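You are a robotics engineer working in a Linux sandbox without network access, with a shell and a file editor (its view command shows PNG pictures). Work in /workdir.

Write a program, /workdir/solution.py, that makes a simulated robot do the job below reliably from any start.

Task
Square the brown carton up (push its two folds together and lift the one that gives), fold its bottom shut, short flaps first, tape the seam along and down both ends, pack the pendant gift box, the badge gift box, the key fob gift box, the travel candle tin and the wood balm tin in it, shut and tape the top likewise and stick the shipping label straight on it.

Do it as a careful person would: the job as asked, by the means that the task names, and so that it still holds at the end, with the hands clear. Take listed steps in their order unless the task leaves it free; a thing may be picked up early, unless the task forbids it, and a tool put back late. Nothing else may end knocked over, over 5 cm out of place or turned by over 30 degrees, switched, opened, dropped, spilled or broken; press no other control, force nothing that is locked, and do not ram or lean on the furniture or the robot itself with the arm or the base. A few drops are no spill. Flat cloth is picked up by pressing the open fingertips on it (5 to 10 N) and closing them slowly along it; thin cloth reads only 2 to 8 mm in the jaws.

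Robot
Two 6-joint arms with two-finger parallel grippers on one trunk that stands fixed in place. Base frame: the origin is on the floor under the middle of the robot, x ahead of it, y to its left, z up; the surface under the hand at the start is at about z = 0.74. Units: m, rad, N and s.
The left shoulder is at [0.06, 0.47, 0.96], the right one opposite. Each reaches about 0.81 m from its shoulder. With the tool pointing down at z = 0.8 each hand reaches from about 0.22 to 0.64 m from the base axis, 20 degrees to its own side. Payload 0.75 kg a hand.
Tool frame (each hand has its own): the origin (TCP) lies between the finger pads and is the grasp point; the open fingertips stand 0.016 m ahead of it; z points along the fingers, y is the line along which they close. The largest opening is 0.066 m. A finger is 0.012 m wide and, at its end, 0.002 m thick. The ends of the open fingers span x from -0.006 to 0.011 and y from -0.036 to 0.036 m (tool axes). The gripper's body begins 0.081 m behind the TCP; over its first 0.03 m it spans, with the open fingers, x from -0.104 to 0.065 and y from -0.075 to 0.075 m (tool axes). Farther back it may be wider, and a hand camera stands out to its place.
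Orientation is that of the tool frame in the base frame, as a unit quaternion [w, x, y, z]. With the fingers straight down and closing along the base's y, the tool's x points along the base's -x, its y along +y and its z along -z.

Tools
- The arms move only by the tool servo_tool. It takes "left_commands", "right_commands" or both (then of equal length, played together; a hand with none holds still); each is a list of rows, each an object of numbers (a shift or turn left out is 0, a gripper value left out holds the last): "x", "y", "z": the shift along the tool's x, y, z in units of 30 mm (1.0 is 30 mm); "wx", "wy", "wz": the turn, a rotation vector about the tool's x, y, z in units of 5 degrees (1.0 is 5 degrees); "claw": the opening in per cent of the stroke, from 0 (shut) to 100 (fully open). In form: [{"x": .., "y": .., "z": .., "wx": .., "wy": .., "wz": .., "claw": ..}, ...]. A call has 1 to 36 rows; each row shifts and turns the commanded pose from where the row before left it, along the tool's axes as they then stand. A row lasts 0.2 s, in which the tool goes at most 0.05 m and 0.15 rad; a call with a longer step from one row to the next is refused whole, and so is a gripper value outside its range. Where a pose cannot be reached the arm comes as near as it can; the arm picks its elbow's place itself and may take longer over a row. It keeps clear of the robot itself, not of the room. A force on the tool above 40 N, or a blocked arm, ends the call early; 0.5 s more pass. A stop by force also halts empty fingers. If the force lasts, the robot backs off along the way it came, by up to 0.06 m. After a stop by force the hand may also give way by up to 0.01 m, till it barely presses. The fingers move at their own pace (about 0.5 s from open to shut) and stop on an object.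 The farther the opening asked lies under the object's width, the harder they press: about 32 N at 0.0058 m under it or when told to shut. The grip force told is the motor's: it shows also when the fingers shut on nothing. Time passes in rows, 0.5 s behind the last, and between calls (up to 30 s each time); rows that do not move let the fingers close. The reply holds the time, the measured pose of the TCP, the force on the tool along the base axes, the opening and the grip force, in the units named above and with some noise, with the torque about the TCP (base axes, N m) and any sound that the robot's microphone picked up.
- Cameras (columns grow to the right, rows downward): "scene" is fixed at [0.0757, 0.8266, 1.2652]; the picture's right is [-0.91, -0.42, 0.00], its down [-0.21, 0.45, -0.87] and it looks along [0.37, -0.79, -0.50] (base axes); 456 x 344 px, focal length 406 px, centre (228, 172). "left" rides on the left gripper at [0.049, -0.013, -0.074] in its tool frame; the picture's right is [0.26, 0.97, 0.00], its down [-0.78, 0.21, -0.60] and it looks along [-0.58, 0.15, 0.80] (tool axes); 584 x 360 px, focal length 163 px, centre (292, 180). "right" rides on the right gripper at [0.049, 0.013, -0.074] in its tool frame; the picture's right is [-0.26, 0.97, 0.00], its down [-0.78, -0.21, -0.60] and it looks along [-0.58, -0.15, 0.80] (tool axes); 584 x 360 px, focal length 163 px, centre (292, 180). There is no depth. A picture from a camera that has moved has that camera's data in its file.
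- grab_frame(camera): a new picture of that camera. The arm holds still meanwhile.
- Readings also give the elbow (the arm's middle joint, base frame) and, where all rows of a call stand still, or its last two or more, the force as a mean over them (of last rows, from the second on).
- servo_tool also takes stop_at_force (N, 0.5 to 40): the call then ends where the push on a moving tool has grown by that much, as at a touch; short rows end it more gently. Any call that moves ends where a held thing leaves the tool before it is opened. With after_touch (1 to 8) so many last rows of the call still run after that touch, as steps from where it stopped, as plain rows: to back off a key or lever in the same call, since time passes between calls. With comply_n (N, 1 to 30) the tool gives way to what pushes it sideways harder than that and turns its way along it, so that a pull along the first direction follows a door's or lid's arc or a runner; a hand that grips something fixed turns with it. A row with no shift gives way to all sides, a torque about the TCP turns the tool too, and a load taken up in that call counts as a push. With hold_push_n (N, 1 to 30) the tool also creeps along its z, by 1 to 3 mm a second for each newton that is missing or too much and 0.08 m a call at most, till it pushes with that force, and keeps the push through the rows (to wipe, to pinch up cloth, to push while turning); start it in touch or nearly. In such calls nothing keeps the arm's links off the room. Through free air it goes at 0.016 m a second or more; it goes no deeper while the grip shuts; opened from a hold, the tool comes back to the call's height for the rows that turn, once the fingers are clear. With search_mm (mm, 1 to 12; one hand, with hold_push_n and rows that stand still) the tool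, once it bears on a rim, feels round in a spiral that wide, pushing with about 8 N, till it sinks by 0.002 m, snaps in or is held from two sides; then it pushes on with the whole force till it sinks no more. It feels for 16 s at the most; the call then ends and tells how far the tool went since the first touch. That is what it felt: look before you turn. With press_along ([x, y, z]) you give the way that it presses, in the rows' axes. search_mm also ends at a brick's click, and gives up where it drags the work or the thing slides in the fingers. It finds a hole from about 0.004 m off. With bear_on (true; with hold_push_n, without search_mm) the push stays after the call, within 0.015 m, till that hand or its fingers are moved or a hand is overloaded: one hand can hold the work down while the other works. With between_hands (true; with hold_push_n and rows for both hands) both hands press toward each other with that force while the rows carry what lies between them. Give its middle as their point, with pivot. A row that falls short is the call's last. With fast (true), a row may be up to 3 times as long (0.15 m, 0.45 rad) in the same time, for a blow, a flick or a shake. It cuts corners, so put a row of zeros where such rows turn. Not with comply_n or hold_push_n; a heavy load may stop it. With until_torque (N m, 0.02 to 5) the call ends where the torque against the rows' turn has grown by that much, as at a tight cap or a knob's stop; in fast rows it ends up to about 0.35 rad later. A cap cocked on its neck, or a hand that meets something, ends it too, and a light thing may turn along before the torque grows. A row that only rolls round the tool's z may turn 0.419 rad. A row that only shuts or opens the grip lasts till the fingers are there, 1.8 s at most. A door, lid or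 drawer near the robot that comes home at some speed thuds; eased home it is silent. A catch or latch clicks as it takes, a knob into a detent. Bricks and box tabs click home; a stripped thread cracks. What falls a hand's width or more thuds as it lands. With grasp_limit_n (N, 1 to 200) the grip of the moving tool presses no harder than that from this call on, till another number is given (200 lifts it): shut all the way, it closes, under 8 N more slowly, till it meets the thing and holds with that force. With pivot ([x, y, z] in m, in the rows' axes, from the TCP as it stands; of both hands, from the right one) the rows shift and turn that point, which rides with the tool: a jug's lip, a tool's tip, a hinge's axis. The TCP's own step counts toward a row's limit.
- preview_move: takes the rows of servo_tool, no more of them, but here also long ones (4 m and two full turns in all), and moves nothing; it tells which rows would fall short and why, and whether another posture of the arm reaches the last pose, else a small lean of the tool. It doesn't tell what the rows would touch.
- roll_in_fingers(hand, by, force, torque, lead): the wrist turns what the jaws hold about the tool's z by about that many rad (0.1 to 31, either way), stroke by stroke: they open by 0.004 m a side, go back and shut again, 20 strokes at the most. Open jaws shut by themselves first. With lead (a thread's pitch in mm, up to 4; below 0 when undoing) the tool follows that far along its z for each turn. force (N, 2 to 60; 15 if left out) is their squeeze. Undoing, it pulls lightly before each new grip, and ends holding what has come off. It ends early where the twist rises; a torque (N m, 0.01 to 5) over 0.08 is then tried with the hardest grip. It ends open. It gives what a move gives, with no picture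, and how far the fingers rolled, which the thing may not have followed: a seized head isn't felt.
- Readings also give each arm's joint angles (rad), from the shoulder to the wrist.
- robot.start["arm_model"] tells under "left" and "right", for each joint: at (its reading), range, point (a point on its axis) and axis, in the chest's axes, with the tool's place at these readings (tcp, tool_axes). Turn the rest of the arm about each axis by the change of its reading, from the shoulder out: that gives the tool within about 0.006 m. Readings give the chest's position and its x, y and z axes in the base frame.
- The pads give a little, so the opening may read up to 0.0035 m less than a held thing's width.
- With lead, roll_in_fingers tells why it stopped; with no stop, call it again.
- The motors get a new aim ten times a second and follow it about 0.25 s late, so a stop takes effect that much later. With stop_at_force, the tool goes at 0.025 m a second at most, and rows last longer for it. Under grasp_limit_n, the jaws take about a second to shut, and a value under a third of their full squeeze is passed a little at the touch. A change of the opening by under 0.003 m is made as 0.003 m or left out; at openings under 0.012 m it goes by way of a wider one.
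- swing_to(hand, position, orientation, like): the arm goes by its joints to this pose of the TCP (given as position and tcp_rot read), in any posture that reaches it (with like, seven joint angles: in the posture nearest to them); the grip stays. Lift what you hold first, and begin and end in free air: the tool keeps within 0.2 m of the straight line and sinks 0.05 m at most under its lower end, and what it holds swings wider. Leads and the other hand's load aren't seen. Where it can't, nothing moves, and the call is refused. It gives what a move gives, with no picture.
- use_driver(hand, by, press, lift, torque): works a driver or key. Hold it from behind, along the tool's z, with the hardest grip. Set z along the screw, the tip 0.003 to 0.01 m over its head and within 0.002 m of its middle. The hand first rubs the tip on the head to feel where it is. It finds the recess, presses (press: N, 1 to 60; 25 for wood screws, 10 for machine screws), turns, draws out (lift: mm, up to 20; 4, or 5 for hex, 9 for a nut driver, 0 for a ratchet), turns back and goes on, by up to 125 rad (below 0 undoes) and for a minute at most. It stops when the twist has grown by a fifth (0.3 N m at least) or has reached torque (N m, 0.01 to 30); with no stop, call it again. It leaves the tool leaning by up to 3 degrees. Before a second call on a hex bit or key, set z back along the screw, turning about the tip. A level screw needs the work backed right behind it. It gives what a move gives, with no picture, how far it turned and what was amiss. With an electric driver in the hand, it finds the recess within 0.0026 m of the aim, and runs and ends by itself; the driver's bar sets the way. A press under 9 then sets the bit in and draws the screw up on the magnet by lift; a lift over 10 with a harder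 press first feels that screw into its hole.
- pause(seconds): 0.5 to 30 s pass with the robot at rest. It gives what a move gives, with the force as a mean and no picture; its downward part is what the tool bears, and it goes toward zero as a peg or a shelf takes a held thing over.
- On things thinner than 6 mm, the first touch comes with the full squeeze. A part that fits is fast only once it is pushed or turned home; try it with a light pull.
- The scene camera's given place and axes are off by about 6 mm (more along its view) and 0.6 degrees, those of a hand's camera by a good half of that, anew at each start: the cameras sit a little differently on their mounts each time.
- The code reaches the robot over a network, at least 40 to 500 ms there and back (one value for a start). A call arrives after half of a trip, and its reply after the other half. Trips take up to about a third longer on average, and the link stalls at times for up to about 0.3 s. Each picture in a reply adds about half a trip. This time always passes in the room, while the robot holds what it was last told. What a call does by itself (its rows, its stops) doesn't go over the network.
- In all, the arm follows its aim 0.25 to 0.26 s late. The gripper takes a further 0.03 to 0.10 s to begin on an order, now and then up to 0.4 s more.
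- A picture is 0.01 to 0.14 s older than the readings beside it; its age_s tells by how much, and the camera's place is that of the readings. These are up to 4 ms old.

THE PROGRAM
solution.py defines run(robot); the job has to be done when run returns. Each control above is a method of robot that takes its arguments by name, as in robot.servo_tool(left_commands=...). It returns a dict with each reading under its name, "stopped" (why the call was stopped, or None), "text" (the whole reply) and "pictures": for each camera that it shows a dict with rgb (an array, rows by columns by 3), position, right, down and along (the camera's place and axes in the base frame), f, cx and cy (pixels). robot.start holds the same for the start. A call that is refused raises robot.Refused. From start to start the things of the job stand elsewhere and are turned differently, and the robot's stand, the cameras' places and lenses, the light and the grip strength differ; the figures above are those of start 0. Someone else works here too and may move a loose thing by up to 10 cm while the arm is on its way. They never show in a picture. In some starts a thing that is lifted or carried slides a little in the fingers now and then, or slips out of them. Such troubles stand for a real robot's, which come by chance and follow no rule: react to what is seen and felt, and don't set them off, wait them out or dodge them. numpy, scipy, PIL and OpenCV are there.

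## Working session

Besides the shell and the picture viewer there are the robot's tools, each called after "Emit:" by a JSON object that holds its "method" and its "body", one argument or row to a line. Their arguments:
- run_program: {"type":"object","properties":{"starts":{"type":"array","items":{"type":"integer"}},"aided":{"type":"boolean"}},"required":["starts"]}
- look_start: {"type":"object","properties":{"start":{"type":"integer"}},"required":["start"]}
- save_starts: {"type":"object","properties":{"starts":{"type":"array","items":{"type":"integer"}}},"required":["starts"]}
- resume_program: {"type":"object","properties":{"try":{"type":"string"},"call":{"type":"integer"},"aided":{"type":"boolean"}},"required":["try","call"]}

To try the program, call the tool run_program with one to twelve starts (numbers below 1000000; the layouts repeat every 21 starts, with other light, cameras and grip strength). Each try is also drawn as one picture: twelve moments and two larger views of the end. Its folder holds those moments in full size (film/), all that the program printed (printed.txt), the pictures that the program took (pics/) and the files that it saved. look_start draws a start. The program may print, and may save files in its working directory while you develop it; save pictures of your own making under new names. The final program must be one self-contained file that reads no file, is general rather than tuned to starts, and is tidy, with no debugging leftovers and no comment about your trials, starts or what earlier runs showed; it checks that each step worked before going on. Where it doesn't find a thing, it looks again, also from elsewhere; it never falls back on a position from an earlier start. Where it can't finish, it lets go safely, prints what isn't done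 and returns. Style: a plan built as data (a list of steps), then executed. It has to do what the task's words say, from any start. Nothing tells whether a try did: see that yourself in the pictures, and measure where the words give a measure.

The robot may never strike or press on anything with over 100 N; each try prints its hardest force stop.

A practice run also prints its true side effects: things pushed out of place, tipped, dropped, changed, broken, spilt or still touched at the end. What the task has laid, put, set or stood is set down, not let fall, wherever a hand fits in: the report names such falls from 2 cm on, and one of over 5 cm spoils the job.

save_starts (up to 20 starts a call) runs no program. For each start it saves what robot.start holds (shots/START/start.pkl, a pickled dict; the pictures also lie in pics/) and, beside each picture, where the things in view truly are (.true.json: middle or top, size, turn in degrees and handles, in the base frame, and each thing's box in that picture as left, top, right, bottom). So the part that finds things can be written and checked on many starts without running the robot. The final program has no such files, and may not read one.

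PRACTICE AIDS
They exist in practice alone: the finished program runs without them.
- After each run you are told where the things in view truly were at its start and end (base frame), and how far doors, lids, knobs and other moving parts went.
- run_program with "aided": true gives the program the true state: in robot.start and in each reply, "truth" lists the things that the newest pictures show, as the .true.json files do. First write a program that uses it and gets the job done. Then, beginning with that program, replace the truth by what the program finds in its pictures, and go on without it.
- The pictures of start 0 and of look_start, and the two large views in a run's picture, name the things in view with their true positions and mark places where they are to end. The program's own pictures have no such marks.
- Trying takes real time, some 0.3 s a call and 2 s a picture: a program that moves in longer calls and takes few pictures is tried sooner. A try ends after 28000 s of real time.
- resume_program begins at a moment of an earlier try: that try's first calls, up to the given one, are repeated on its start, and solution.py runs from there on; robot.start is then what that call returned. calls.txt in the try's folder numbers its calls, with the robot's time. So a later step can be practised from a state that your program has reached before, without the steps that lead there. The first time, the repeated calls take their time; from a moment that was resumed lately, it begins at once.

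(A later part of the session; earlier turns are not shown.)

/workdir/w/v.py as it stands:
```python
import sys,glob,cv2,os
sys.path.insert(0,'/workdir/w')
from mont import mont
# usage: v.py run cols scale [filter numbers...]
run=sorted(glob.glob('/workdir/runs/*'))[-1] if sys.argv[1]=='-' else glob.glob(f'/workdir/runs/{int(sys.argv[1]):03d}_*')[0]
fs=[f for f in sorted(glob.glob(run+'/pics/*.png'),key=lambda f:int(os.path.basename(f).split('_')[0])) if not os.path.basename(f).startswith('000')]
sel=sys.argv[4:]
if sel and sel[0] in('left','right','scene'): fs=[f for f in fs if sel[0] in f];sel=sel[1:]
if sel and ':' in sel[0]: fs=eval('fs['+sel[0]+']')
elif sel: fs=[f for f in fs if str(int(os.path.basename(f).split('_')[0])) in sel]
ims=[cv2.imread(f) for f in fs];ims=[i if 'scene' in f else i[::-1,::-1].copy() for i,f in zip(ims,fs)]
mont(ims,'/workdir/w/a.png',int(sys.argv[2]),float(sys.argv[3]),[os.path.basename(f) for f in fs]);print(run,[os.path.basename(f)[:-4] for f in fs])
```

```bash
cd /workdir/w/src; cat 2_vision.py 3_things.py 4_calibration.py
```

```text
# ---------------------------------------------------------------- vision

def ramp(a, low, high):
    return np.clip((a - low) / (high - low), 0, 1)


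def hue(middle, width, low, high):
    return lambda u, v, b: ramp(np.hypot(u, v), low, high) * ramp(-abs(wrap(heading((u, v)) - middle)), -width - 10, -width)


# How much a pixel looks like each material, from u = log(red / green), v = log(green / blue)
# and its brightness, all taken against the table's colour.
COLOURS = {
    "card": lambda u, v, b: ramp(0.62 * u + 0.78 * v, 0.09, 0.19) * ramp(v - 0.55 * u, -0.02, 0.04),
    "dark": lambda u, v, b: ramp(-b, -0.62, -0.3),
    "red": lambda u, v, b: ramp(u - abs(v), 0.15, 0.4),
    "orange": hue(58, 14, 0.3, 0.5),
    "yellow": hue(86, 10, 0.2, 0.7),
    "green": hue(130, 28, 0.08, 0.3),
    "teal": hue(190, 15, 0.15, 0.5),
    "purple": hue(290, 14, 0.2, 0.5),
    "pink": hue(328, 16, 0.12, 0.32),
}


class View:
    """A picture with its camera's pose (x right, y down, z along the view)."""

    def __init__(self, picture, white=None):
        self.rgb = picture["rgb"]
        self.height, self.width = self.rgb.shape[:2]
        self.told = shift(picture["position"]) @ axes(picture["right"], picture["down"], picture["along"])
        self.pose = self.told
        self.focal = picture["f"]
        self.centre = vec(picture["cx"], picture["cy"]) - 0.5
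        logs = np.log(cv2.GaussianBlur(self.rgb.astype(np.float32), (0, 0), 0.7) + 6)
        self.white = self.table_colour(logs) if white is None else white
        logs -= self.white
        self.u, self.v = logs[..., 0] - logs[..., 1], logs[..., 1] - logs[..., 2]
        self.bright = np.exp(logs.max(2))
        self.maps = {}

    def table_colour(self, logs):
        spots = self.on_plane(self.pixels(), TABLE)
        logs = logs[(abs(spots[..., 0] - 0.465) < 0.195) & (abs(spots[..., 1]) < 0.45)]
        logs = logs[logs.mean(1) > np.log(70)]
        logs = logs[logs.sum(1) >= np.percentile(logs.sum(1), 55)]
        hues = logs[:, :2] - logs[:, 1:]
        mode = np.median(hues, 0)
        for _ in range(5):
            near = norm(hues - mode, axis=1) < 0.05
            mode = hues[near].mean(0)
        return np.median(logs[near], 0)

    def pixels(self):
        return np.dstack(np.meshgrid(np.arange(self.width), np.arange(self.height))).astype(float)

    def on_plane(self, pixels, z):
        rays = np.concatenate([(pixels - self.centre) / self.focal, np.ones(pixels.shape[:-1] + (1,))], -1)
        rays = rays @ self.pose[:3, :3].T
        return place(self.pose) + rays * ((z - self.pose[2, 3]) / np.minimum(rays[..., 2:], -1e-6))

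    def local(self, points):
        return (points - self.pose[:3, 3]) @ self.pose[:3, :3]

    def pixel(self, local):
        return self.centre + self.focal * local[..., :2] / np.maximum(local[..., 2:], 1e-3)

    def colour(self, name):
        """A map from 0 to 1; not a number where the robot hides the view."""
        if name not in self.maps:
            likeness = COLOURS[name](self.u, self.v, self.bright)
            if name not in ("dark", "red"):
                likeness = np.where(self.bright < 0.385, np.nan, likeness)
            self.maps[name] = likeness.astype(np.float32)
        return self.maps[name]


def sample(image, pixels):
    pixels = np.clip(pixels, -9, 9999).astype(np.float32)
    return cv2.remap(image, pixels, None, cv2.INTER_LINEAR, borderMode=cv2.BORDER_CONSTANT, borderValue=np.nan)


CUBE_EDGES = [(i, i | bit) for i in range(8) for bit in (1, 2, 4) if not i & bit]


def block(xs, ys, zs):
    return np.array([[x, y, z] for x in xs for y in ys for z in zs], float)


def box(xs, ys, zs):
    return block(xs, ys, zs), CUBE_EDGES


def prism(outline, zs):
    corners, n = np.array([(x, y, z) for z in zs for x, y in outline]), len(outline)
    rims = [(k + i, k + (i + 1) % n) for k in range(0, len(corners), n) for i in range(n)]
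    return corners, rims + [(i, i + n) for i in range(len(corners) - n)]


def drum(x, y, radius, zs):
    return prism([(x + radius * cos(a), y + radius * sin(a)) for a in range(0, 360, 12)], zs)


class Shape:
    """Convex parts of one colour, with points spread along their edges."""

    def __init__(self, colour, parts, step=0.006):
        self.colour = colour
        self.corners = np.vstack([corners for corners, _ in parts])
        spots, first = [], 0
        for number, (corners, edges) in enumerate(parts):
            for i, j in edges:
                n = max(1, int(norm(corners[i] - corners[j]) / step))
                spots += [(first + i, first + j, number, (k + 0.5) / n) for k in range(n)]
            first += len(corners)
        spots = np.array(spots)
        self.i, self.j, self.part = spots[:, :3].astype(int).T
        self.t = spots[:, 3:]
        self.owner = np.concatenate([[n] * len(corners) for n, (corners, _) in enumerate(parts)])

    def points(self, corners, which=slice(None)):
        return corners[self.i[which]] * (1 - self.t[which]) + corners[self.j[which]] * self.t[which]

    def draw(self, view, corners):
        mask, points = np.zeros((view.height, view.width), np.uint8), self.points(corners)
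        for n in range(self.owner[-1] + 1):
            part = np.vstack([points[self.part == n], corners[self.owner == n]])
            part = part[part[:, 2] > 0.015]
            if len(part) > 2:
                cv2.fillConvexPoly(mask, cv2.convexHull(np.round(view.pixel(part) * 8).astype(np.int32)), 1, shift=3)
        return mask.astype(np.float32)


@dataclass
class Sighting:
    """A shape in a view; corners(x) gives its corners in the camera's frame for the unknowns x."""
    view: View
    shape: Shape
    corners: callable

    def match(self, x, reach):
        """Look for the colour's edge within `reach` pixels of each point of the outline."""
        view, shape, corners = self.view, self.shape, self.corners(x)
        points = shape.points(corners)
        pixels = view.pixel(points)
        run = view.pixel(points + (corners[shape.j] - corners[shape.i]) * 1e-3) - pixels
        normals = np.c_[run[:, 1], -run[:, 0]] / (norm(run, axis=1)[:, None] + 1e-12)
        sides = sample(shape.draw(view, corners), np.stack([pixels + 1.6 * normals, pixels - 1.6 * normals], 1))
        which = np.where((points[:, 2] > 0.03) & (abs(sides[:, 0] - sides[:, 1]) > 0.6))[0]
        self.which, self.normals, self.edge, self.visible = which, normals[which], pixels[which], 0
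        if not len(which):
            return
        normals = normals[which] * np.sign(sides[which, 1] - sides[which, 0])[:, None]
        steps = np.arange(-reach - 4, reach + 5)
        profile = sample(view.colour(shape.colour), pixels[which, None] + normals[:, None] * steps[:, None])
        windows = np.lib.stride_tricks.sliding_window_view(profile, 9, 1)
        drop = np.nan_to_num(windows @ vec(1, 1, 1, 1, 0, -1, -1, -1, -1) / 4, nan=-1)
        best, rows = (drop - 0.25 * abs(steps[4:-4]) / reach).argmax(1), np.arange(len(which))
        w, found = windows[rows, best], drop[rows, best] > 0.45
        fine = (w[:, 1:8].sum(1) - 3.5 * (w[:, 0] + w[:, 8])) / np.maximum(w[:, 0] - w[:, 8], 0.3)
        self.which, self.normals = which[found], normals[found]
        self.edge = (pixels[which] + normals * (best - reach + fine)[:, None])[found]
        self.visible = int((~np.isnan(windows[:, reach]).any(1)).sum())

    def misses(self, x):
        pixels = self.view.pixel(self.shape.points(self.corners(x), self.which))
        return ((pixels - self.edge) * self.normals).sum(1)


@dataclass
class Fit:
    x: np.ndarray
    spread: np.ndarray
    hits: int
    share: float


def fit(sightings, spread, reaches=(24, 24, 16, 10, 6, 4, 4), x=None):
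    """The unknowns that lay the outlines on the pictures' edges; each is 0 give or take its spread."""
    spread = np.asarray(spread, float)
    x = np.zeros(len(spread)) if x is None else x

    def misses(x):
        return np.concatenate([s.misses(x) for s in sightings])

    for reach in reaches:
        for s in sightings:
            s.match(x, reach)
        r, width = misses(x), max(reach / 4, 1.2)
        slopes = np.column_stack([(misses(x + 1e-3 * step) - r) / 1e-3 for step in np.diag(spread)])
        for _ in range(3):
            weighted = slopes.T / (2 * width * (1 + (r / width) ** 2)) ** 2
            normal = weighted @ slopes + np.eye(len(x))
            x = x - spread * np.linalg.solve(normal, weighted @ r + x / spread)
            r = misses(x)
    hits = int((abs(r) < 2).sum())
    return Fit(x, spread * np.sqrt(np.diag(inv(normal))), hits, hits / max(sum(s.visible for s in sightings), 1))


def fit_world(views, shapes, pose, spread, **options):
    """As fit, for rigid shapes that have the pose(x) in the base frame."""
    return fit([Sighting(v, shape, lambda x, v=v, shape=shape: v.local(apply(pose(x), shape.corners)))
                for v in views for shape in shapes], spread, **options)


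def spot(views, shapes, height, yaws):
    """A rough pose for shapes that lie on the table: where they cover the most of their colours."""
    cell = 0.005
    xs, ys = np.arange(0.15, 0.8, cell), np.arange(-0.6, 0.6, cell)
    scores = np.zeros((len(yaws), len(xs), len(ys)), np.float32)
    for shape in shapes:
        ground = np.dstack([*np.meshgrid(xs, ys, indexing="ij"), np.full(scores.shape[1:], TABLE + height + shape.corners[:, 2].mean())])
        votes = np.zeros(scores.shape[1:], np.float32)
        for view in views:
            local = view.local(ground)
            votes += np.nan_to_num(sample(view.colour(shape.colour), view.pixel(local)) - 0.25) * (local[..., 2] > 0.05)
        for score, yaw in zip(scores, yaws):
            corners, patch = apply(turn(Z, yaw), shape.corners)[:, 1::-1] / cell + 50, np.zeros((101, 101), np.float32)
            for n in range(shape.owner[-1] + 1):
                cv2.fillConvexPoly(patch, cv2.convexHull(np.round(corners[shape.owner == n]).astype(np.int32)), 1)
            score += cv2.filter2D(votes, -1, patch / patch.sum(), borderType=cv2.BORDER_CONSTANT)
    k, i, j = np.unravel_index(scores.argmax(), scores.shape)
    return shift(xs[i], ys[j], TABLE + height) @ turn(Z, yaws[k])

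# ---------------------------------------------------------------- the things

# The carton's frame lies in its middle: x along the seam, y across it, z from bottom to top.
LENGTH, WIDTH, HEIGHT, BOARD, FLAP = 0.22, 0.15, 0.101, 0.0035, 0.075
LYING = axes(Y, Z, X)


@dataclass
class Carton:
    pose: np.ndarray
    squared: float = 2
    flaps: dict = field(default_factory=dict)

    def boards(self):
        """Corners of the walls and flaps; flaps maps (end, wall) to the angle it is folded in by."""
        rise = WIDTH * vec(-cos(self.squared), sin(self.squared), 0)
        ring = [vec(-LENGTH / 2, -WIDTH / 2, 0), vec(LENGTH / 2, -WIDTH / 2, 0)]
        ring += [ring[1] + rise, ring[0] + rise]
        boards = []
        for wall in range(4):
            a, b = ring[wall], ring[(wall + 1) % 4]
            half, short = norm(b - a) / 2, wall % 2
            T = self.pose @ shift((a + b) / 2) @ turn(Z, heading(b - a))
            thick = (-BOARD / 2, BOARD / 2) if short else (-BOARD + 0.0005, 0.0005)
            hinge, inset = (0.0475, 0.004) if short else (0.051, 0.0035)
            boards.append(apply(T, block((-half, half), thick, (-HEIGHT / 2, HEIGHT / 2))))
            for end in (-1, 1):
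                F = T @ shift(0, sum(thick) / 2, end * hinge) @ turn(X, -end * self.flaps.get((end, wall), 0))
                boards.append(apply(F, block((inset - half, half - inset), (-BOARD / 2, BOARD / 2), (0, end * FLAP))))
        return boards

    def corners(self):
        return np.vstack(self.boards())

    def deck(self):
        """Level axes in the carton's middle, with y along the seam and to the robot's left."""
        return shift(apply(self.pose, -X * WIDTH / 2 * cos(self.squared))) @ turn(Z, heading(self.pose[:3, 0]) - 90)

    def upper_end(self):
        return 1 if self.pose[2, 2] > 0 else -1


CARTON = Shape("card", [(board, CUBE_EDGES) for board in Carton(np.eye(4)).boards()])
FLAT_MIDDLE = shift(-WIDTH / 2, -WIDTH / 2 - 0.003, 0)
FLAT = Shape("card", [(board, CUBE_EDGES) for board in Carton(LYING @ inv(FLAT_MIDDLE)).boards()])
FLAT_YAWS = range(-75, 76, 3)


def flat_carton(on_table):
    """The flat carton with the middle of its outline at this pose."""
    return Carton(on_table @ LYING @ inv(FLAT_MIDDLE))


@dataclass
class Thing:
    """Something that lies on the table; its frame is `height` above it."""
    name: str
    shapes: list
    height: float
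    yaws: range
    width: float = 0
    symmetry: int = 360

    def outline(self, pose):
        return np.vstack([shape.points(apply(pose, shape.corners)) for shape in self.shapes])

    def match(self, view, pose):
        """How well the thing fits the picture near this pose, from 0 to 1, and where it fits best."""
        result = fit_world([view], self.shapes, lambda x: slide(pose, x), (0.02, 0.02, 10), reaches=(12, 12, 8, 6, 4, 4))
        return result.share * (result.hits >= 12), slide(pose, result.x)

    def find(self, view, expected=None):
        """The thing's pose, or None if it is not in sight."""
        share, pose = (0, None) if expected is None else self.match(view, expected)
        if share < 0.7:
            rough = spot([view], self.shapes, self.height, self.yaws)
            share, pose = max([(share, pose)] + [self.match(view, slide(rough, (0, 0, yaw))) for yaw in (0, 25, -25, 90)],
                              key=lambda pair: pair[0])
        return pose if share > 0.55 else None


def gift_box(name, colour, *size):
    parts = [box(*[(-side / 2, side / 2) for side in size])]
    return Thing(name, [Shape(colour, parts, 0.004)], size[2] / 2, range(-90, 90, 10), size[1], 90 if size[0] == size[1] else 180)


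def tin(name, colour, radius, height):
    """A tin is known by the coloured disc on its lid."""
    return Thing(name, [Shape(colour, [drum(0, 0, radius - 0.0027, (height / 2,))], 0.004)], height / 2, range(1), 2 * radius, 20)


PENDANT = gift_box("pendant gift box", "teal", 0.06, 0.045, 0.026)
BADGE = gift_box("badge gift box", "yellow", 0.052, 0.052, 0.032)
KEY_FOB = gift_box("key fob gift box", "purple", 0.075, 0.046, 0.022)
CANDLE = tin("travel candle tin", "pink", 0.025, 0.038)
BALM = tin("wood balm tin", "green", 0.0225, 0.024)

# The tape gun's frame lies in the middle of its handle: x toward the roller, y toward the roll.
HANDLE = prism([(a * y, a * z) for a in (1, -1) for y, z in ((0.01, -0.012), (0.01, 0.012), (0.006, 0.016), (-0.006, 0.016))],
               (-0.058, 0.07))
HANDLE_AND_HUB = Shape("red", [(np.roll(HANDLE[0], 1, 1), HANDLE[1]), drum(0.129, 0.026, 0.0365, (0.0245,))], 0.003)
TAPE_ROLL = Shape("orange", [drum(0.129, 0.026, 0.053, (-0.024, 0.024))])
GUN = Thing("red tape gun", [HANDLE_AND_HUB, TAPE_ROLL], 0.029, range(-180, 180, 6))
ROLLER, ROLLER_RADIUS = vec(0.2335, -0.032, 0), 0.013
GUN_WEIGHT, GUN_BALANCE = 4.5, vec(0.115, 0.015, 0)


def fingertip(side):
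    tip = block((-0.002, 0.0083), side * vec(0.0334, 0.0337), (0.0158,))
    root = block((-0.0073, 0.0143), side * vec(0.0336, 0.047), (-0.014,))
    return np.vstack([tip, root]), [(0, 1), (0, 2), (1, 3), (2, 3), (0, 4), (1, 5), (2, 6), (3, 7)]


OPEN_FINGERS = Shape("dark", [fingertip(1), fingertip(-1)], step=0.002)


# ---------------------------------------------------------------- calibration

@dataclass
class Calibration:
    """What the joint readings and the cameras' told poses are off by."""
    offset: dict = field(default_factory=lambda: {hand: np.zeros(6) for hand in HANDS})
    mount: dict = field(default_factory=lambda: {name: np.eye(4) for name in HANDS + ("scene",)})

    SPREAD = 2 * ([0.03, 0.01, 0.01, 0.07, 0.03, 0.07] + [0.004] * 3 + [0.005] * 3) + [0.008] * 3 + [0.01] * 3

    @classmethod
    def of(cls, x):
        return cls({"left": x[:6], "right": x[12:18]},
                   {"left": nudge(x[6:12]), "right": nudge(x[18:24]), "scene": nudge(x[24:30])})

    def tool(self, view):
        return forward(view.camera, view.joints + self.offset[view.camera])

    def in_tool(self, view):
        return view.in_tool @ self.mount[view.camera]

    def pose(self, view):
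        if view.camera == "scene":
            return view.told @ self.mount["scene"]
        return self.tool(view) @ self.in_tool(view)


def calibrate(views):
    """Fit the arms' and cameras' errors to pictures of the flat carton and the open fingers."""
    rough, cache = spot(views, [FLAT], 0, FLAT_YAWS), {}

    def state(x):
        if x.tobytes() not in cache:
            cache.clear()
            cache[x.tobytes()] = Calibration.of(x), apply(slide(rough, x[30:]), FLAT.corners)
        return cache[x.tobytes()]

    def carton_in(view):
        return Sighting(view, FLAT, lambda x: apply(inv(state(x)[0].pose(view)), state(x)[1]))

    def fingers_in(view):
        return Sighting(view, OPEN_FINGERS, lambda x: apply(inv(state(x)[0].in_tool(view)), OPEN_FINGERS.corners))

    sightings = [carton_in(v) for v in views] + [fingers_in(v) for v in views if v.camera != "scene"]
    result = fit(sightings, Calibration.SPREAD + [0.03, 0.03, 6], reaches=(40, 40, 30, 20, 12, 8, 5, 4, 4))
    if result.share < 0.75:
        raise Trouble("the pictures of the flat carton do not agree")
    return Calibration.of(result.x), flat_carton(slide(rough, result.x[30:]))
```

```bash
cd /workdir/w/src; cat 6_setup.py 7_carton.py 8a_packing.py
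```

```text
# ---------------------------------------------------------------- setting the carton up

REST = (0.18, -0.26, 2.05, 0.0, 1.35, 0.18)
SURVEY = [(0.64, 0.0, 2.15, 0.9, 0.55, -0.2), (0.99, 0.45, 1.38, -0.3, 1.1, -2.0), (0.4, 0.5, 1.44, 0.75, 1.45, -0.4),
          (0.46, 0.6, 1.3, 0.84, 1.16, 1.65), (1.15, 0.5, 1.26, -0.37, 1.12, 1.2), (0.9, 0.45, 1.45, 0.05, 0.6, 1.2)]
LOOKOUTS = [REST, (0.3, 0.15, 1.4, 0.0, 1.5, 0.3), (0.7, 0.1, 1.5, 0.0, 1.45, -0.6), (-0.3, 0.0, 1.7, 0.0, 1.4, 0.6)]
FLAT_PLACE = shift(0.405, 0.02, TABLE)


class Job:
    """What is known about the work so far."""

    def __init__(self, robot):
        self.rig = Rig(robot)
        self.carton = None
        self.places = {}
        self.gun_home = self.gun_in_tool = None


def both(goal_of):
    return {hand: goal_of(SIDE[hand]) for hand in HANDS}


def leaning(side, tilt):
    """The tool pointing down, with its wrist leant out to this side."""
    return turn(X, -side * tilt) @ DOWN


def tilted(way, azimuth, tilt):
    """The attitude nearest to `way` whose wrist is leant from upright toward this azimuth."""
    z = -vec(sin(tilt) * cos(azimuth), sin(tilt) * sin(azimuth), cos(tilt))
    axis = np.cross(way[:3, 2], z)
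    return spin(axis / max(norm(axis), 1e-9) * np.arctan2(norm(axis), way[:3, 2] @ z)) @ attitude(way)


def homeward(hand, pose, tilt):
    return tilted(pose, heading(SHOULDER[hand] - place(pose)), tilt)


def survey(job):
    rig = job.rig
    for hand in reversed(HANDS):
        rig.swing(hand, vec(*REST))
    for attempt in range(3):
        views = [rig.look("scene")]
        for hand in HANDS:
            for q in SURVEY:
                rig.travel({hand: q}, claw=100)
                views.append(rig.look(hand))
            rig.travel({hand: REST})
        try:
            calibration, job.carton = calibrate(views)
            return rig.adopt(calibration)
        except Trouble:
            if attempt == 2:
                raise


def watch(job, y=None):
    """Bring both hands to where their cameras see the carton from above and from both sides."""
    y = place(job.carton.pose)[1] if y is None else y
    job.rig.travel(both(lambda s: tip(vec(0.35, 0.6 * y + s * 0.21, 1.03), leaning(s, 20))))


def match_carton(views, carton, squared, flaps):
    up = carton.upper_end()

    def guess(x):
        angles = {(up, wall): carton.flaps.get((up, wall), 0) + x[4 + wall] for wall in range(4)}
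        return Carton(slide(carton.pose, x), carton.squared + x[3], {**carton.flaps, **angles})

    spread = np.r_[0.03, 0.03, 8, squared, flaps, flaps] + 1e-6
    result = fit([Sighting(v, CARTON, lambda x, v=v: v.local(guess(x).corners())) for v in views], spread)
    print('      match', result.x[:4] * vec(1e3, 1e3, 1, 1), [round(guess(result.x).flaps[up, w]) for w in range(4)], result.spread[4:], result.hits, '%.2f' % result.share)
    return result.share * (result.hits > 60), guess(result.x)


def track(job, cameras=HANDS + ("scene",), guesses=None, squared=0, flaps=(0, 0)):
    """Bring the carton's place on the table up to date.

    `squared` and `flaps` tell how unsure the angles of its walls and of its upper long and short flaps are.
    """
    views, guesses = [job.rig.look(camera) for camera in cameras], guesses or [job.carton]
    best = (0, None)
    for x, y in ((0, 0), (0, 0.05), (0, -0.05), (0.05, 0), (-0.05, 0), (0, 0.1), (0, -0.1), (0.1, 0), (-0.1, 0)):
        for guess in guesses:
            found = match_carton(views, replace(guess, pose=shift(x, y, 0) @ guess.pose), squared, flaps)
            best = max(best, found, key=lambda pair: pair[0])
            if best[0] > 0.9:
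                break
        if best[0] > 0.75:
            job.carton = best[1]
            return
    raise Trouble("the carton does not look as it should")


def locate(job, thing):
    """Where a thing lies: as last seen, or else as seen now from one place after another."""
    rig = job.rig
    if job.places.get(thing.name) is not None:
        return job.places[thing.name]
    for lookout in LOOKOUTS:
        for hand in HANDS:
            rig.travel({hand: lookout}, claw=100)
            job.places[thing.name] = thing.find(rig.look(hand))
            rig.travel({hand: REST})
            if job.places[thing.name] is not None:
                return job.places[thing.name]
    raise Trouble(f"the {thing.name} is not to be found")


def approach(job, hand, thing, above):
    """Bring the hand to above(pose) of a thing that may have been moved; returns its pose."""
    for _ in range(6):
        pose = locate(job, thing)
        job.rig.travel({hand: above(pose)}, claw=100)
        found = job.places[thing.name] = thing.find(job.rig.look(hand), pose)
        if found is not None and apart(found, pose)[0] < 0.012:
            return found
    raise Trouble(f"the {thing.name} is not where it is expected")


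def refind_flat(job):
    views = [job.rig.look(camera) for camera in HANDS + ("scene",)]
    for pose in (job.carton.pose @ FLAT_MIDDLE @ inv(LYING), spot(views, [FLAT], 0, FLAT_YAWS)):
        result = fit_world(views, [FLAT], lambda x: slide(pose, x), (0.03, 0.03, 8))
        if result.share > 0.75 and result.hits > 100:
            job.carton = flat_carton(slide(pose, result.x))
            return slide(pose, result.x)
    raise Trouble("the flat carton is lost from sight")


def drag(job, start, end, reach, height, force):
    """Press a fingertip of each hand on the carton, and drag it from one level frame to another."""
    rig = job.rig

    def fingers(frame, lift, force=0):
        tips = {hand: frame @ shift(0, SIDE[hand] * reach, height + lift) @ DOWN for hand in HANDS}
        return {hand: tip(place(pose), homeward(hand, pose, 28), -Z * force) for hand, pose in tips.items()}

    rig.travel(fingers(start, 0.05), claw=0)
    rig.move(fingers(start, 0.015), fingers(start, 0), fingers(start, 0, force), step=0.008)
    rig.move(*[fingers(blend(start, end, t), 0, force) for t in np.linspace(0.1, 1, 10)], step=0.01, swivel=0.04)
    rig.move(fingers(end, 0), fingers(end, 0.04), step=0.015)
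    job.carton = replace(job.carton, pose=end @ inv(start) @ job.carton.pose)


def straighten(job):
    """Bring the flat carton to the middle of the free room."""
    for _ in range(4):
        job.rig.travel(both(lambda s: tip(vec(0.38, 0.03 + s * 0.15, 0.93), leaning(s, 20))), claw=0)
        on_table = refind_flat(job)
        distance, angle = apart(on_table, FLAT_PLACE)
        if distance < 0.012 and angle < 0.05:
            return
        drag(job, on_table, FLAT_PLACE, 0.11, 0.009, 5)
    raise Trouble("the flat carton does not follow the fingers")


PAD = vec(TIP[0], -FINGER, TIP[2])
# The walls' angle, the squeeze, the left and the right tool's tilt, how far the carton has been
# taken to the right, how far it is tipped up on the left, and how hard the left hand presses down.
SQUARING = [(2, 6, 32, 20, 0, 0, 8), (4, 10, 32, 20, 0, 0, 8), (7, 18, 32, 20, 0, 0, 8), (12, 14, 32, 20, 0, 0, 8),
            (20, 10, 32, 20, 0, 0, 8), (30, 6, 32, 20, 0, 0, 8), (40, 4, 32, 20, 0, 0, 6), (50, 3, 32, 22, 0, 0, 3),
            (56, 3, 32, 24, 0, 0, 0), (60, 3, 32, 25, 0, 2, 0), (64, 3, 32, 26, 0.05, 2, 0), (68, 3, 36, 28, 0.11, 2, 0),
            (80, 3, 44, 35, 0.11, 4, 0), (92, 3, 50, 42, 0.11, 10, 0), (105, 3, 56, 48, 0.11, 16, 0),
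            (120, 3, 62, 54, 0.11, 21, 0), (137, 4, 68, 58, 0.11, 25, 0)]
EASING = [(120, 3, 62, 54, 0.11, 21, 0), (105, 2, 56, 48, 0.11, 14, 0), (95, 1, 48, 42, 0.11, 6, 0),
          (88, 0, 44, 38, 0.11, 1, 0)]


def square_up(job):
    """The left fingertips stop the left fold; a right finger pushes the right fold and lifts it.

    The walls are pushed well past square, since they spring back, and are let return gently.
    """
    rig, start = job.rig, job.carton
    fold = start.pose @ shift(-LENGTH / 2, -WIDTH / 2 - 0.003, 0) @ inv(LYING)

    def hands(angle, squeeze, left_tilt, right_tilt, drift, tipped, press, play=0, lift=0):
        T = shift(0, -drift, lift) @ turn(X, tipped)
        left = apply(T, vec(0, LENGTH + 0.001 + play, 0))
        right = apply(T, vec(0, -WIDTH * cos(angle) - play, WIDTH * sin(angle) - 0.001))
        inward = unit(left - right)
        return {"left": tip(left, leaning(1, left_tilt), -squeeze * inward - Z * press).moved(fold),
                "right": tip(right, leaning(-1, right_tilt), squeeze * inward, PAD).moved(fold)}

    rig.travel(hands(2, 0, 32, 20, 0, 0, 0, 0.012, 0.1), claw={"left": 0, "right": 100})
    rig.move(hands(2, 0, 32, 20, 0, 0, 0, 0.012, 0.012))
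    rig.settle(*HANDS)
    rig.move(hands(2, 0, 32, 20, 0, 0, 0, 0.006), hands(2, 0, 32, 20, 0, 0, 4), step=0.004)
    for part in (SQUARING[:12], SQUARING[12:], EASING[:2], EASING[2:]):
        rig.move(*[hands(*stage) for stage in part], step=0.007, swivel=0.05)
    rig.nudge(right=vec(0, -0.006, 0.015), step=0.003)
    rig.nudge(left=vec(0, 0.015, 0), right=vec(0, -0.02, 0.02), step=0.008)
    rig.nudge(left=vec(0, 0.03, 0.13), right=vec(0, -0.02, 0.05))
    pose = shift(along(fold, -0.11 * Y)) @ start.pose
    watch(job, place(pose)[1])
    track(job, guesses=[Carton(pose, angle) for angle in (86, 70, 50)], squared=8)


# ---------------------------------------------------------------- turning and folding

STANDING = TABLE + 0.051 + FLAP
SEATED = TABLE + 0.051 + BOARD / 2
ON_ITS_SIDE = TABLE + WIDTH / 2 + BOARD
SHORT_RIM, LONG_RIM = 0.0475, 0.051
TOP, END = LONG_RIM + BOARD / 2, (LENGTH + BOARD) / 2


def level(x, y, z, yaw=0):
    return shift(x, y, z) @ turn(Z, yaw)


def slew(job, end):
    """Bring the shut carton to another place on the table."""
    for _ in range(3):
        drag(job, job.carton.deck(), end, 0.092, TOP, 5)
        watch(job)
        track(job)
        distance, angle = apart(job.carton.deck(), end)
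        if distance < 0.015 and angle < 0.1:
            return
    raise Trouble("the carton does not follow the fingers")


def roll(job, first, last, grip, end):
    """Take the carton between both hands by its end walls, roll it and set it down at `end`.

    The hands roll from `first` to `last`: at 0 their cameras face the robot, at 90 upward.
    Their fingertips are apart across the carton's width, which keeps it square, and nearly
    at right angles to the walls, where they hold best.
    """
    rig, start = job.rig, job.carton.deck()

    def hands(frame, t, play=0, squeeze=0):
        angle = first + t * (last - first)
        tilt = 9 * sin(angle)
        return both(lambda s: tip(vec(grip[0], s * (END + play), grip[1]),
                                  pointing(vec(sin(tilt), -s * cos(tilt), 0), -X), -s * squeeze * Y)
                    .moved(frame @ turn(Y, angle)))

    def aloft(frame):
        return shift(0, 0, 0.905 - frame[2, 3]) @ frame

    rig.travel(hands(shift(0.11 * Z) @ start, 0, 0.035), claw=100)
    rig.move(hands(shift(0.03 * Z) @ start, 0, 0.018), hands(start, 0, 0.014))
    rig.settle(*HANDS)
    rig.move(hands(start, 0), hands(start, 0, 0, 10), step=0.004)
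    rig.move(*[hands(blend(aloft(start), aloft(end), t), t, 0, 10) for t in np.linspace(0, 1, 13)], step=0.015)
    rig.move(hands(shift(0.012 * Z) @ end, 1, 0, 10), step=0.012)
    rig.move(hands(shift(-0.002 * Z) @ end, 1, 0, 10), step=0.004)
    rig.move(*[hands(end, 1, 0, squeeze) for squeeze in (8, 6, 4, 2, 0)], hands(end, 1, 0.014), step=0.002)
    rig.move(hands(shift(0.02 * Z) @ end, 1, 0.025), hands(shift(0.11 * Z) @ end, 1, 0.045))
    job.carton = replace(job.carton, pose=end @ turn(Y, last - first) @ inv(start) @ job.carton.pose, squared=88)
    watch(job)
    track(job, squared=4)


def fold_short_flaps(job, to):
    """Push both short flaps in and crease them in the jaws, so that they stay in.

    While the hands hold the end walls they take the carton to `to`.
    """
    rig, deck = job.rig, job.carton.deck()
    up = job.carton.upper_end()

    def pushing(angle, radius, tilt, gap=0.003):
        inward, height = radius * sin(angle) - gap * cos(angle), radius * cos(angle) + gap * sin(angle)
        return both(lambda s: tip(vec(0, s * (LENGTH / 2 - inward), SHORT_RIM + height), leaning(s, tilt)).moved(deck))

    def astride(inward, height, tilt, frame=deck):
        return both(lambda s: tip(vec(0, s * (LENGTH / 2 - inward), SHORT_RIM + height), leaning(s, tilt)).moved(frame))

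    rig.travel(pushing(-20, 0.1, 45), claw=0)
    rig.move(pushing(-15, 0.06, 55))
    rig.move(*[pushing(a, 0.055, 55 - 0.3 * a) for a in range(0, 91, 10)],
             *[pushing(a, 0.05, 28 - (a - 90) / 4) for a in range(100, 131, 10)], step=0.012)
    rig.move(*[pushing(a, 0.05, 22) for a in range(120, 50, -15)], astride(0.016, 0.045, 8))
    rig.move(astride(0.016, 0.03, 8), claw=85)
    rig.move(astride(0.016, -0.042, 8), step=0.01)
    rig.move(astride(0.008, -0.042, 5), claw=40)
    rig.move(astride(0.004, -0.042, 2), claw=10)
    rig.move(astride(0.005, -0.042, 6), claw=22)
    rig.move(*[astride(0.005, -0.042 + 0.012 * sin(180 * t) ** 0.5, 6, blend(deck, to, t)) for t in np.linspace(0.05, 0.95, 10)],
             astride(0.005, -0.042, 6, to), step=0.015)
    rig.move(astride(0.016, -0.035, 10, to), claw=85)
    rig.move(astride(0.016, 0.03, 22, to), step=0.015)
    rig.move({hand: tip(apply(rig.goal(hand).pose, TIP) + Z * 0.075, homeward(hand, rig.goal(hand).pose, 40)) for hand in HANDS})
    job.carton = replace(job.carton, pose=to @ inv(deck) @ job.carton.pose, flaps={**job.carton.flaps, (up, 1): 98, (up, 3): 98})
    watch(job)
    track(job, squared=3)


def on_long_flap(side, angle, radius, gap):
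    """A point off the outer face of the far (1) or near (-1) long flap."""
    inward, height = radius * sin(angle) - gap * cos(angle), radius * cos(angle) + gap * sin(angle)
    return vec(side * (WIDTH / 2 + 0.001 - inward), 0, LONG_RIM + height)


def fold_long_flaps(job):
    """Push both long flaps in at once; they spring back half way."""
    rig, deck, up = job.rig, job.carton.deck(), job.carton.upper_end()
    ways = {1: tilted(DOWN, 52, 50), -1: tilted(DOWN, 210, 42)}
    start = max(job.carton.flaps.get((up, wall), 0) for wall in (0, 2))

    def pushing(angle, force=0, out=0):
        radius, slope = np.interp(angle, (-45, 0, 35, 90), (0.068, 0.064, 0.063, 0.056)) + out, max(angle, 0)
        return both(lambda s: tip(on_long_flap(s, angle, radius, 0.004), ways[s],
                                  -force * vec(s * cos(slope), 0, sin(slope))).moved(deck))

    def bending(angle):
        return pushing(angle, min(0.55 * (angle - start + 2), np.interp(angle, (25, 65, 90), (7, 4, 5))))

    rig.travel(pushing(start / 2 - 12, out=0.075), pushing(start - 14, out=0.035), claw=0)
    rig.move(pushing(start - 10))
    rig.settle(*HANDS)
    rig.move(*map(bending, np.linspace(start - 2, 35, 8)), step=0.008)
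    truth(job, "scene")
    rig.move(*map(bending, (50, 65, 80, 90)), pushing(90, 10), step=0.008)
    rig.move(pushing(80), pushing(60), pushing(40, out=0.007), pushing(25, out=0.037), step=0.012)
    job.carton.flaps.update({(up, 0): 49, (up, 2): 49})
    watch(job)
    track(job, squared=2, flaps=(8, 0))


def spread_long_flaps(job):
    """Bend both long flaps out, to make room for a hand in the carton."""
    rig, deck = job.rig, job.carton.deck()
    ways = {1: tilted(turn(Z, 90) @ DOWN, 124, 36), -1: tilted(turn(Z, -90) @ DOWN, 289, 33)}

    def pushing(angle, radius, force=0):
        return both(lambda s: tip(on_long_flap(s, angle, radius, -0.004), ways[s],
                                  force * vec(s * cos(angle), 0, sin(angle)), PAD * vec(1, -1, 1)).moved(deck))

    rig.travel(pushing(6, 0.11), claw=100)
    rig.move(pushing(10, 0.06))
    rig.settle(*HANDS)
    rig.move(*[pushing(angle, 0.06, force) for angle, force in ((0, 0), (-8, 4), (-20, 6), (-35, 6), (-50, 6), (-65, 5), (-80, 5))], step=0.008)
    rig.move(*[pushing(angle, 0.06) for angle in (-65, -45, -25)], pushing(-10, 0.11), step=0.012)
    up = job.carton.upper_end()
    job.carton.flaps.update({(up, 0): -40, (up, 2): -40})
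    watch(job)
    track(job, flaps=(12, 0))


# ---------------------------------------------------------------- packing

FLOOR = -0.048
GOODS = (PENDANT, BADGE, KEY_FOB, CANDLE, BALM)
# The hand in the frame of a thing's foot. It leans toward its camera, and so fits into the carton.
PINCH = shift(0.013 * Z) @ DOWN @ turn(Y, -22) @ shift(-TIP[0], 0, -0.008)
HAND_HULL = np.vstack([block((-0.002, 0.008), (-0.033, 0.033), (0.016,)), block((-0.007, 0.014), (-0.04, 0.04), (0,)),
                       block((-0.01, 0.018), (-0.05, 0.05), (-0.02, -0.045)), block((-0.02, 0.02), (-0.078, 0.078), (-0.075,)),
                       block((0.062,), (-0.03, 0, 0.03), (-0.071, -0.091)), block((0.03,), (0,), (-0.12, -0.15))])


def best_pinch(job, hand, thing, pose):
    """The frame of the thing's foot, turned so that hand and arm have the most room."""
    others = [other.outline(job.places[other.name]) for other in GOODS + (GUN,)
              if other is not thing and job.places.get(other.name) is not None]
    others = np.vstack(others + [CARTON.points(job.carton.corners())])

    def room(foot):
        try:
            joints = [job.rig.arms[hand].solve(shift(0, 0, lift) @ foot @ PINCH, REST) for lift in (0, 0.08)]
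        except Trouble:
            return -1
        gap = norm(apply(foot @ PINCH, HAND_HULL)[:, None] - others, axis=2).min()
        ease = min(min(q[4] / 0.4, (q[2] - 0.6) / 0.4, (2.9 - abs(q[5])) / 0.4) for q in joints)
        return min(gap / 0.025, ease, 1) - 0.03 * abs(joints[0][5])

    return max((pose @ shift(0, 0, -thing.height) @ turn(Z, yaw) for yaw in range(0, 360, thing.symmetry)), key=room)


def holds(rig, hand, thing):
    return abs(rig.gap(hand) - thing.width + 0.001) < 0.005


def pick(job, thing):
    """Take a thing from the table; returns the hand that has it."""
    rig = job.rig
    for _ in range(4):
        pose = locate(job, thing)
        hand = "left" if pose[1, 3] > 0 else "right"
        pose = approach(job, hand, thing, lambda pose: Goal(shift(0.08 * Z) @ best_pinch(job, hand, thing, pose) @ PINCH))
        grip = best_pinch(job, hand, thing, pose) @ PINCH
        rig.travel({hand: Goal(shift(0.045 * Z) @ grip)}, claw=min(100, (thing.width + 0.014) / 0.00066))
        rig.settle(hand)
        rig.move({hand: Goal(grip)}, step=0.01)
        rig.settle(hand)
        rig.look(hand); item(job, thing, hand)
        rig.grip(hand, 0, limit=10)
        if holds(rig, hand, thing):
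            rig.move({hand: Goal(shift(0.03 * Z) @ grip)}, step=0.008)
            rig.move({hand: Goal(shift(0.19 * Z) @ grip)})
            if holds(rig, hand, thing):
                return hand
        rig.grip(hand, 100)
        rig.move({hand: Goal(shift(0.12 * Z) @ grip)})
    raise Trouble(f"the hand gets no hold on the {thing.name}")


def pack(job, thing, berth):
    """Set a thing down with its foot at `berth` in the carton's level frame."""
    rig = job.rig
    hand, foot = pick(job, thing), job.carton.deck() @ berth
    goal = foot @ PINCH

    def at_height(z, lean=0):
        pose = shift(0, 0, z - goal[2, 3]) @ goal
        return {hand: Goal(turn_about(place(pose), X, -SIDE[hand] * lean) @ pose)}

    rig.travel(at_height(0.97, 25))
    rig.move(at_height(0.885))
    rig.settle(hand)
    rig.move({hand: Goal(shift(0.012 * Z) @ goal)}, step=0.012)
    rig.settle(hand)
    rig.move({hand: Goal(shift(-0.002 * Z) @ goal)}, step=0.004)
    rig.look(hand); item(job, thing, hand)
    rig.grip(hand, min(100, (thing.width + 0.01) / 0.00066))
    rig.move(at_height(0.885), step=0.012)
    print(thing.match(rig.look(hand), foot @ shift(0, 0, thing.height))[0]); item(job, thing, hand)
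    rig.move(at_height(0.97, 25))
    rig.travel({hand: REST}, claw=100)
    job.places[thing.name] = None
```

```bash
cat /tmp/d.py; cat /workdir/w/rep.py /tmp/v.py /workdir/w/seq.py; ls /workdir/w /workdir/runs | tail -80; ls /workdir/shots
```

```text
exec(open('/workdir/w/dry.py').read()); job=load(sys.argv[1],sys.argv[2])
for name,a,args in PLAN[int(sys.argv[3] if len(sys.argv)>3 else sys.argv[2]):S.LAST+1]:
    print(name)
    try: a(job,*args)
    except Trouble as e:
        import traceback;print('TROUBLE',e,[f.lineno for f in traceback.extract_tb(e.__traceback__)])

if hasattr(S,'extra'):
    try: S.extra(job)
    except Trouble as e:
        import traceback;print('TROUBLE',e,[f.lineno for f in traceback.extract_tb(e.__traceback__)])
if len(sys.argv)>4: print(apply(job.rig.goal('right').pose,BODY).round(3)[4::4]*1e3)
import glob
def rep(f,*pairs):
    f=glob.glob(f'/workdir/w/src/{f}*')[0] if '.' not in f else '/workdir/w/'+f
    s=open(f).read()
    for a,b in zip(pairs[::2],pairs[1::2]):
        assert a in s,(f,a)
        s=s.replace(a,b)
    open(f,'w').write(s)
def between(f,a,b,new):
    f=glob.glob(f'/workdir/w/src/{f}*')[0];s=open(f).read();i=s.index(a);j=s.index(b,i) if b else len(s)
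    open(f,'w').write(s[:i]+new+s[j:])
exec(open('/workdir/w/lib.py').read())
V=loadviews(sys.argv[1]);sel=[int(a) for a in sys.argv[4:]]
print([(v.n,v.camera[0]) for v in V]) if not sel else 0
V=[v for v in V if v.n in sel] if sel else V[-2:]
ims=[(v.rgb[...,::-1] if v.camera=='scene' else v.rgb[::-1,::-1,::-1]).copy() for v in V]
mont(ims,'/workdir/w/a.png',int(sys.argv[2]),float(sys.argv[3]),[f'{v.n} {v.camera}' for v in V])
exec(open('/workdir/w/lib.py').read())
for v in loadviews(sys.argv[1]):
    T=v.truth;g=T.get('red tape gun',{})
    print(v.n,v.camera[0],'gun',g.get('centre'),g.get('yaw'),g.get('tilt'),'tool',(place(v.tool['right'])*1e3).round(),'L',(place(v.tool['left'])*1e3).round(),[(k[13:],t['centre'],t.get('yaw','')) for k,t in T.items() if k in('brown carton','brown carton right wall','brown carton back wall')])
048_start14
048_start16
048_start5
048_start7
049_start14
049_start2
049_start3
050_start14
050_start3
051_start14
052_start14
053_start14
054_start14
055_start14
056_start14
057_start14
058_start14
059_start14
060_start14
061_start14
062_start14
063_start14
064_start14
065_start14
066_start14
067_start14
068_start14
069_start14
070_start14
071_start14
072_start14
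073_start14
074_start14
075_start14
076_start14
077_start14
078_start14
079_start14
080_start14
081_start14

/workdir/w:
a.png
b.png
base.py
bot.py
c.png
c1.py
c2.py
c3.py
c4.py
c5.py
c6.py
c7.py
c8.py
c9.py
camfit.pkl
dev.py
dry.py
g.py
lib.py
mk.py
mk.sh
mont.py
r.py
rect.py
rep.py
s1.py
s2.py
s3.py
seq.py
src
stiff.py
t1.py
t2.py
t3.py
t4.py
truth.py
v.py
vis.py
0
1
10
11
12
13
14
15
16
17
18
19
2
20
3
4
5
6
7
8
9
```

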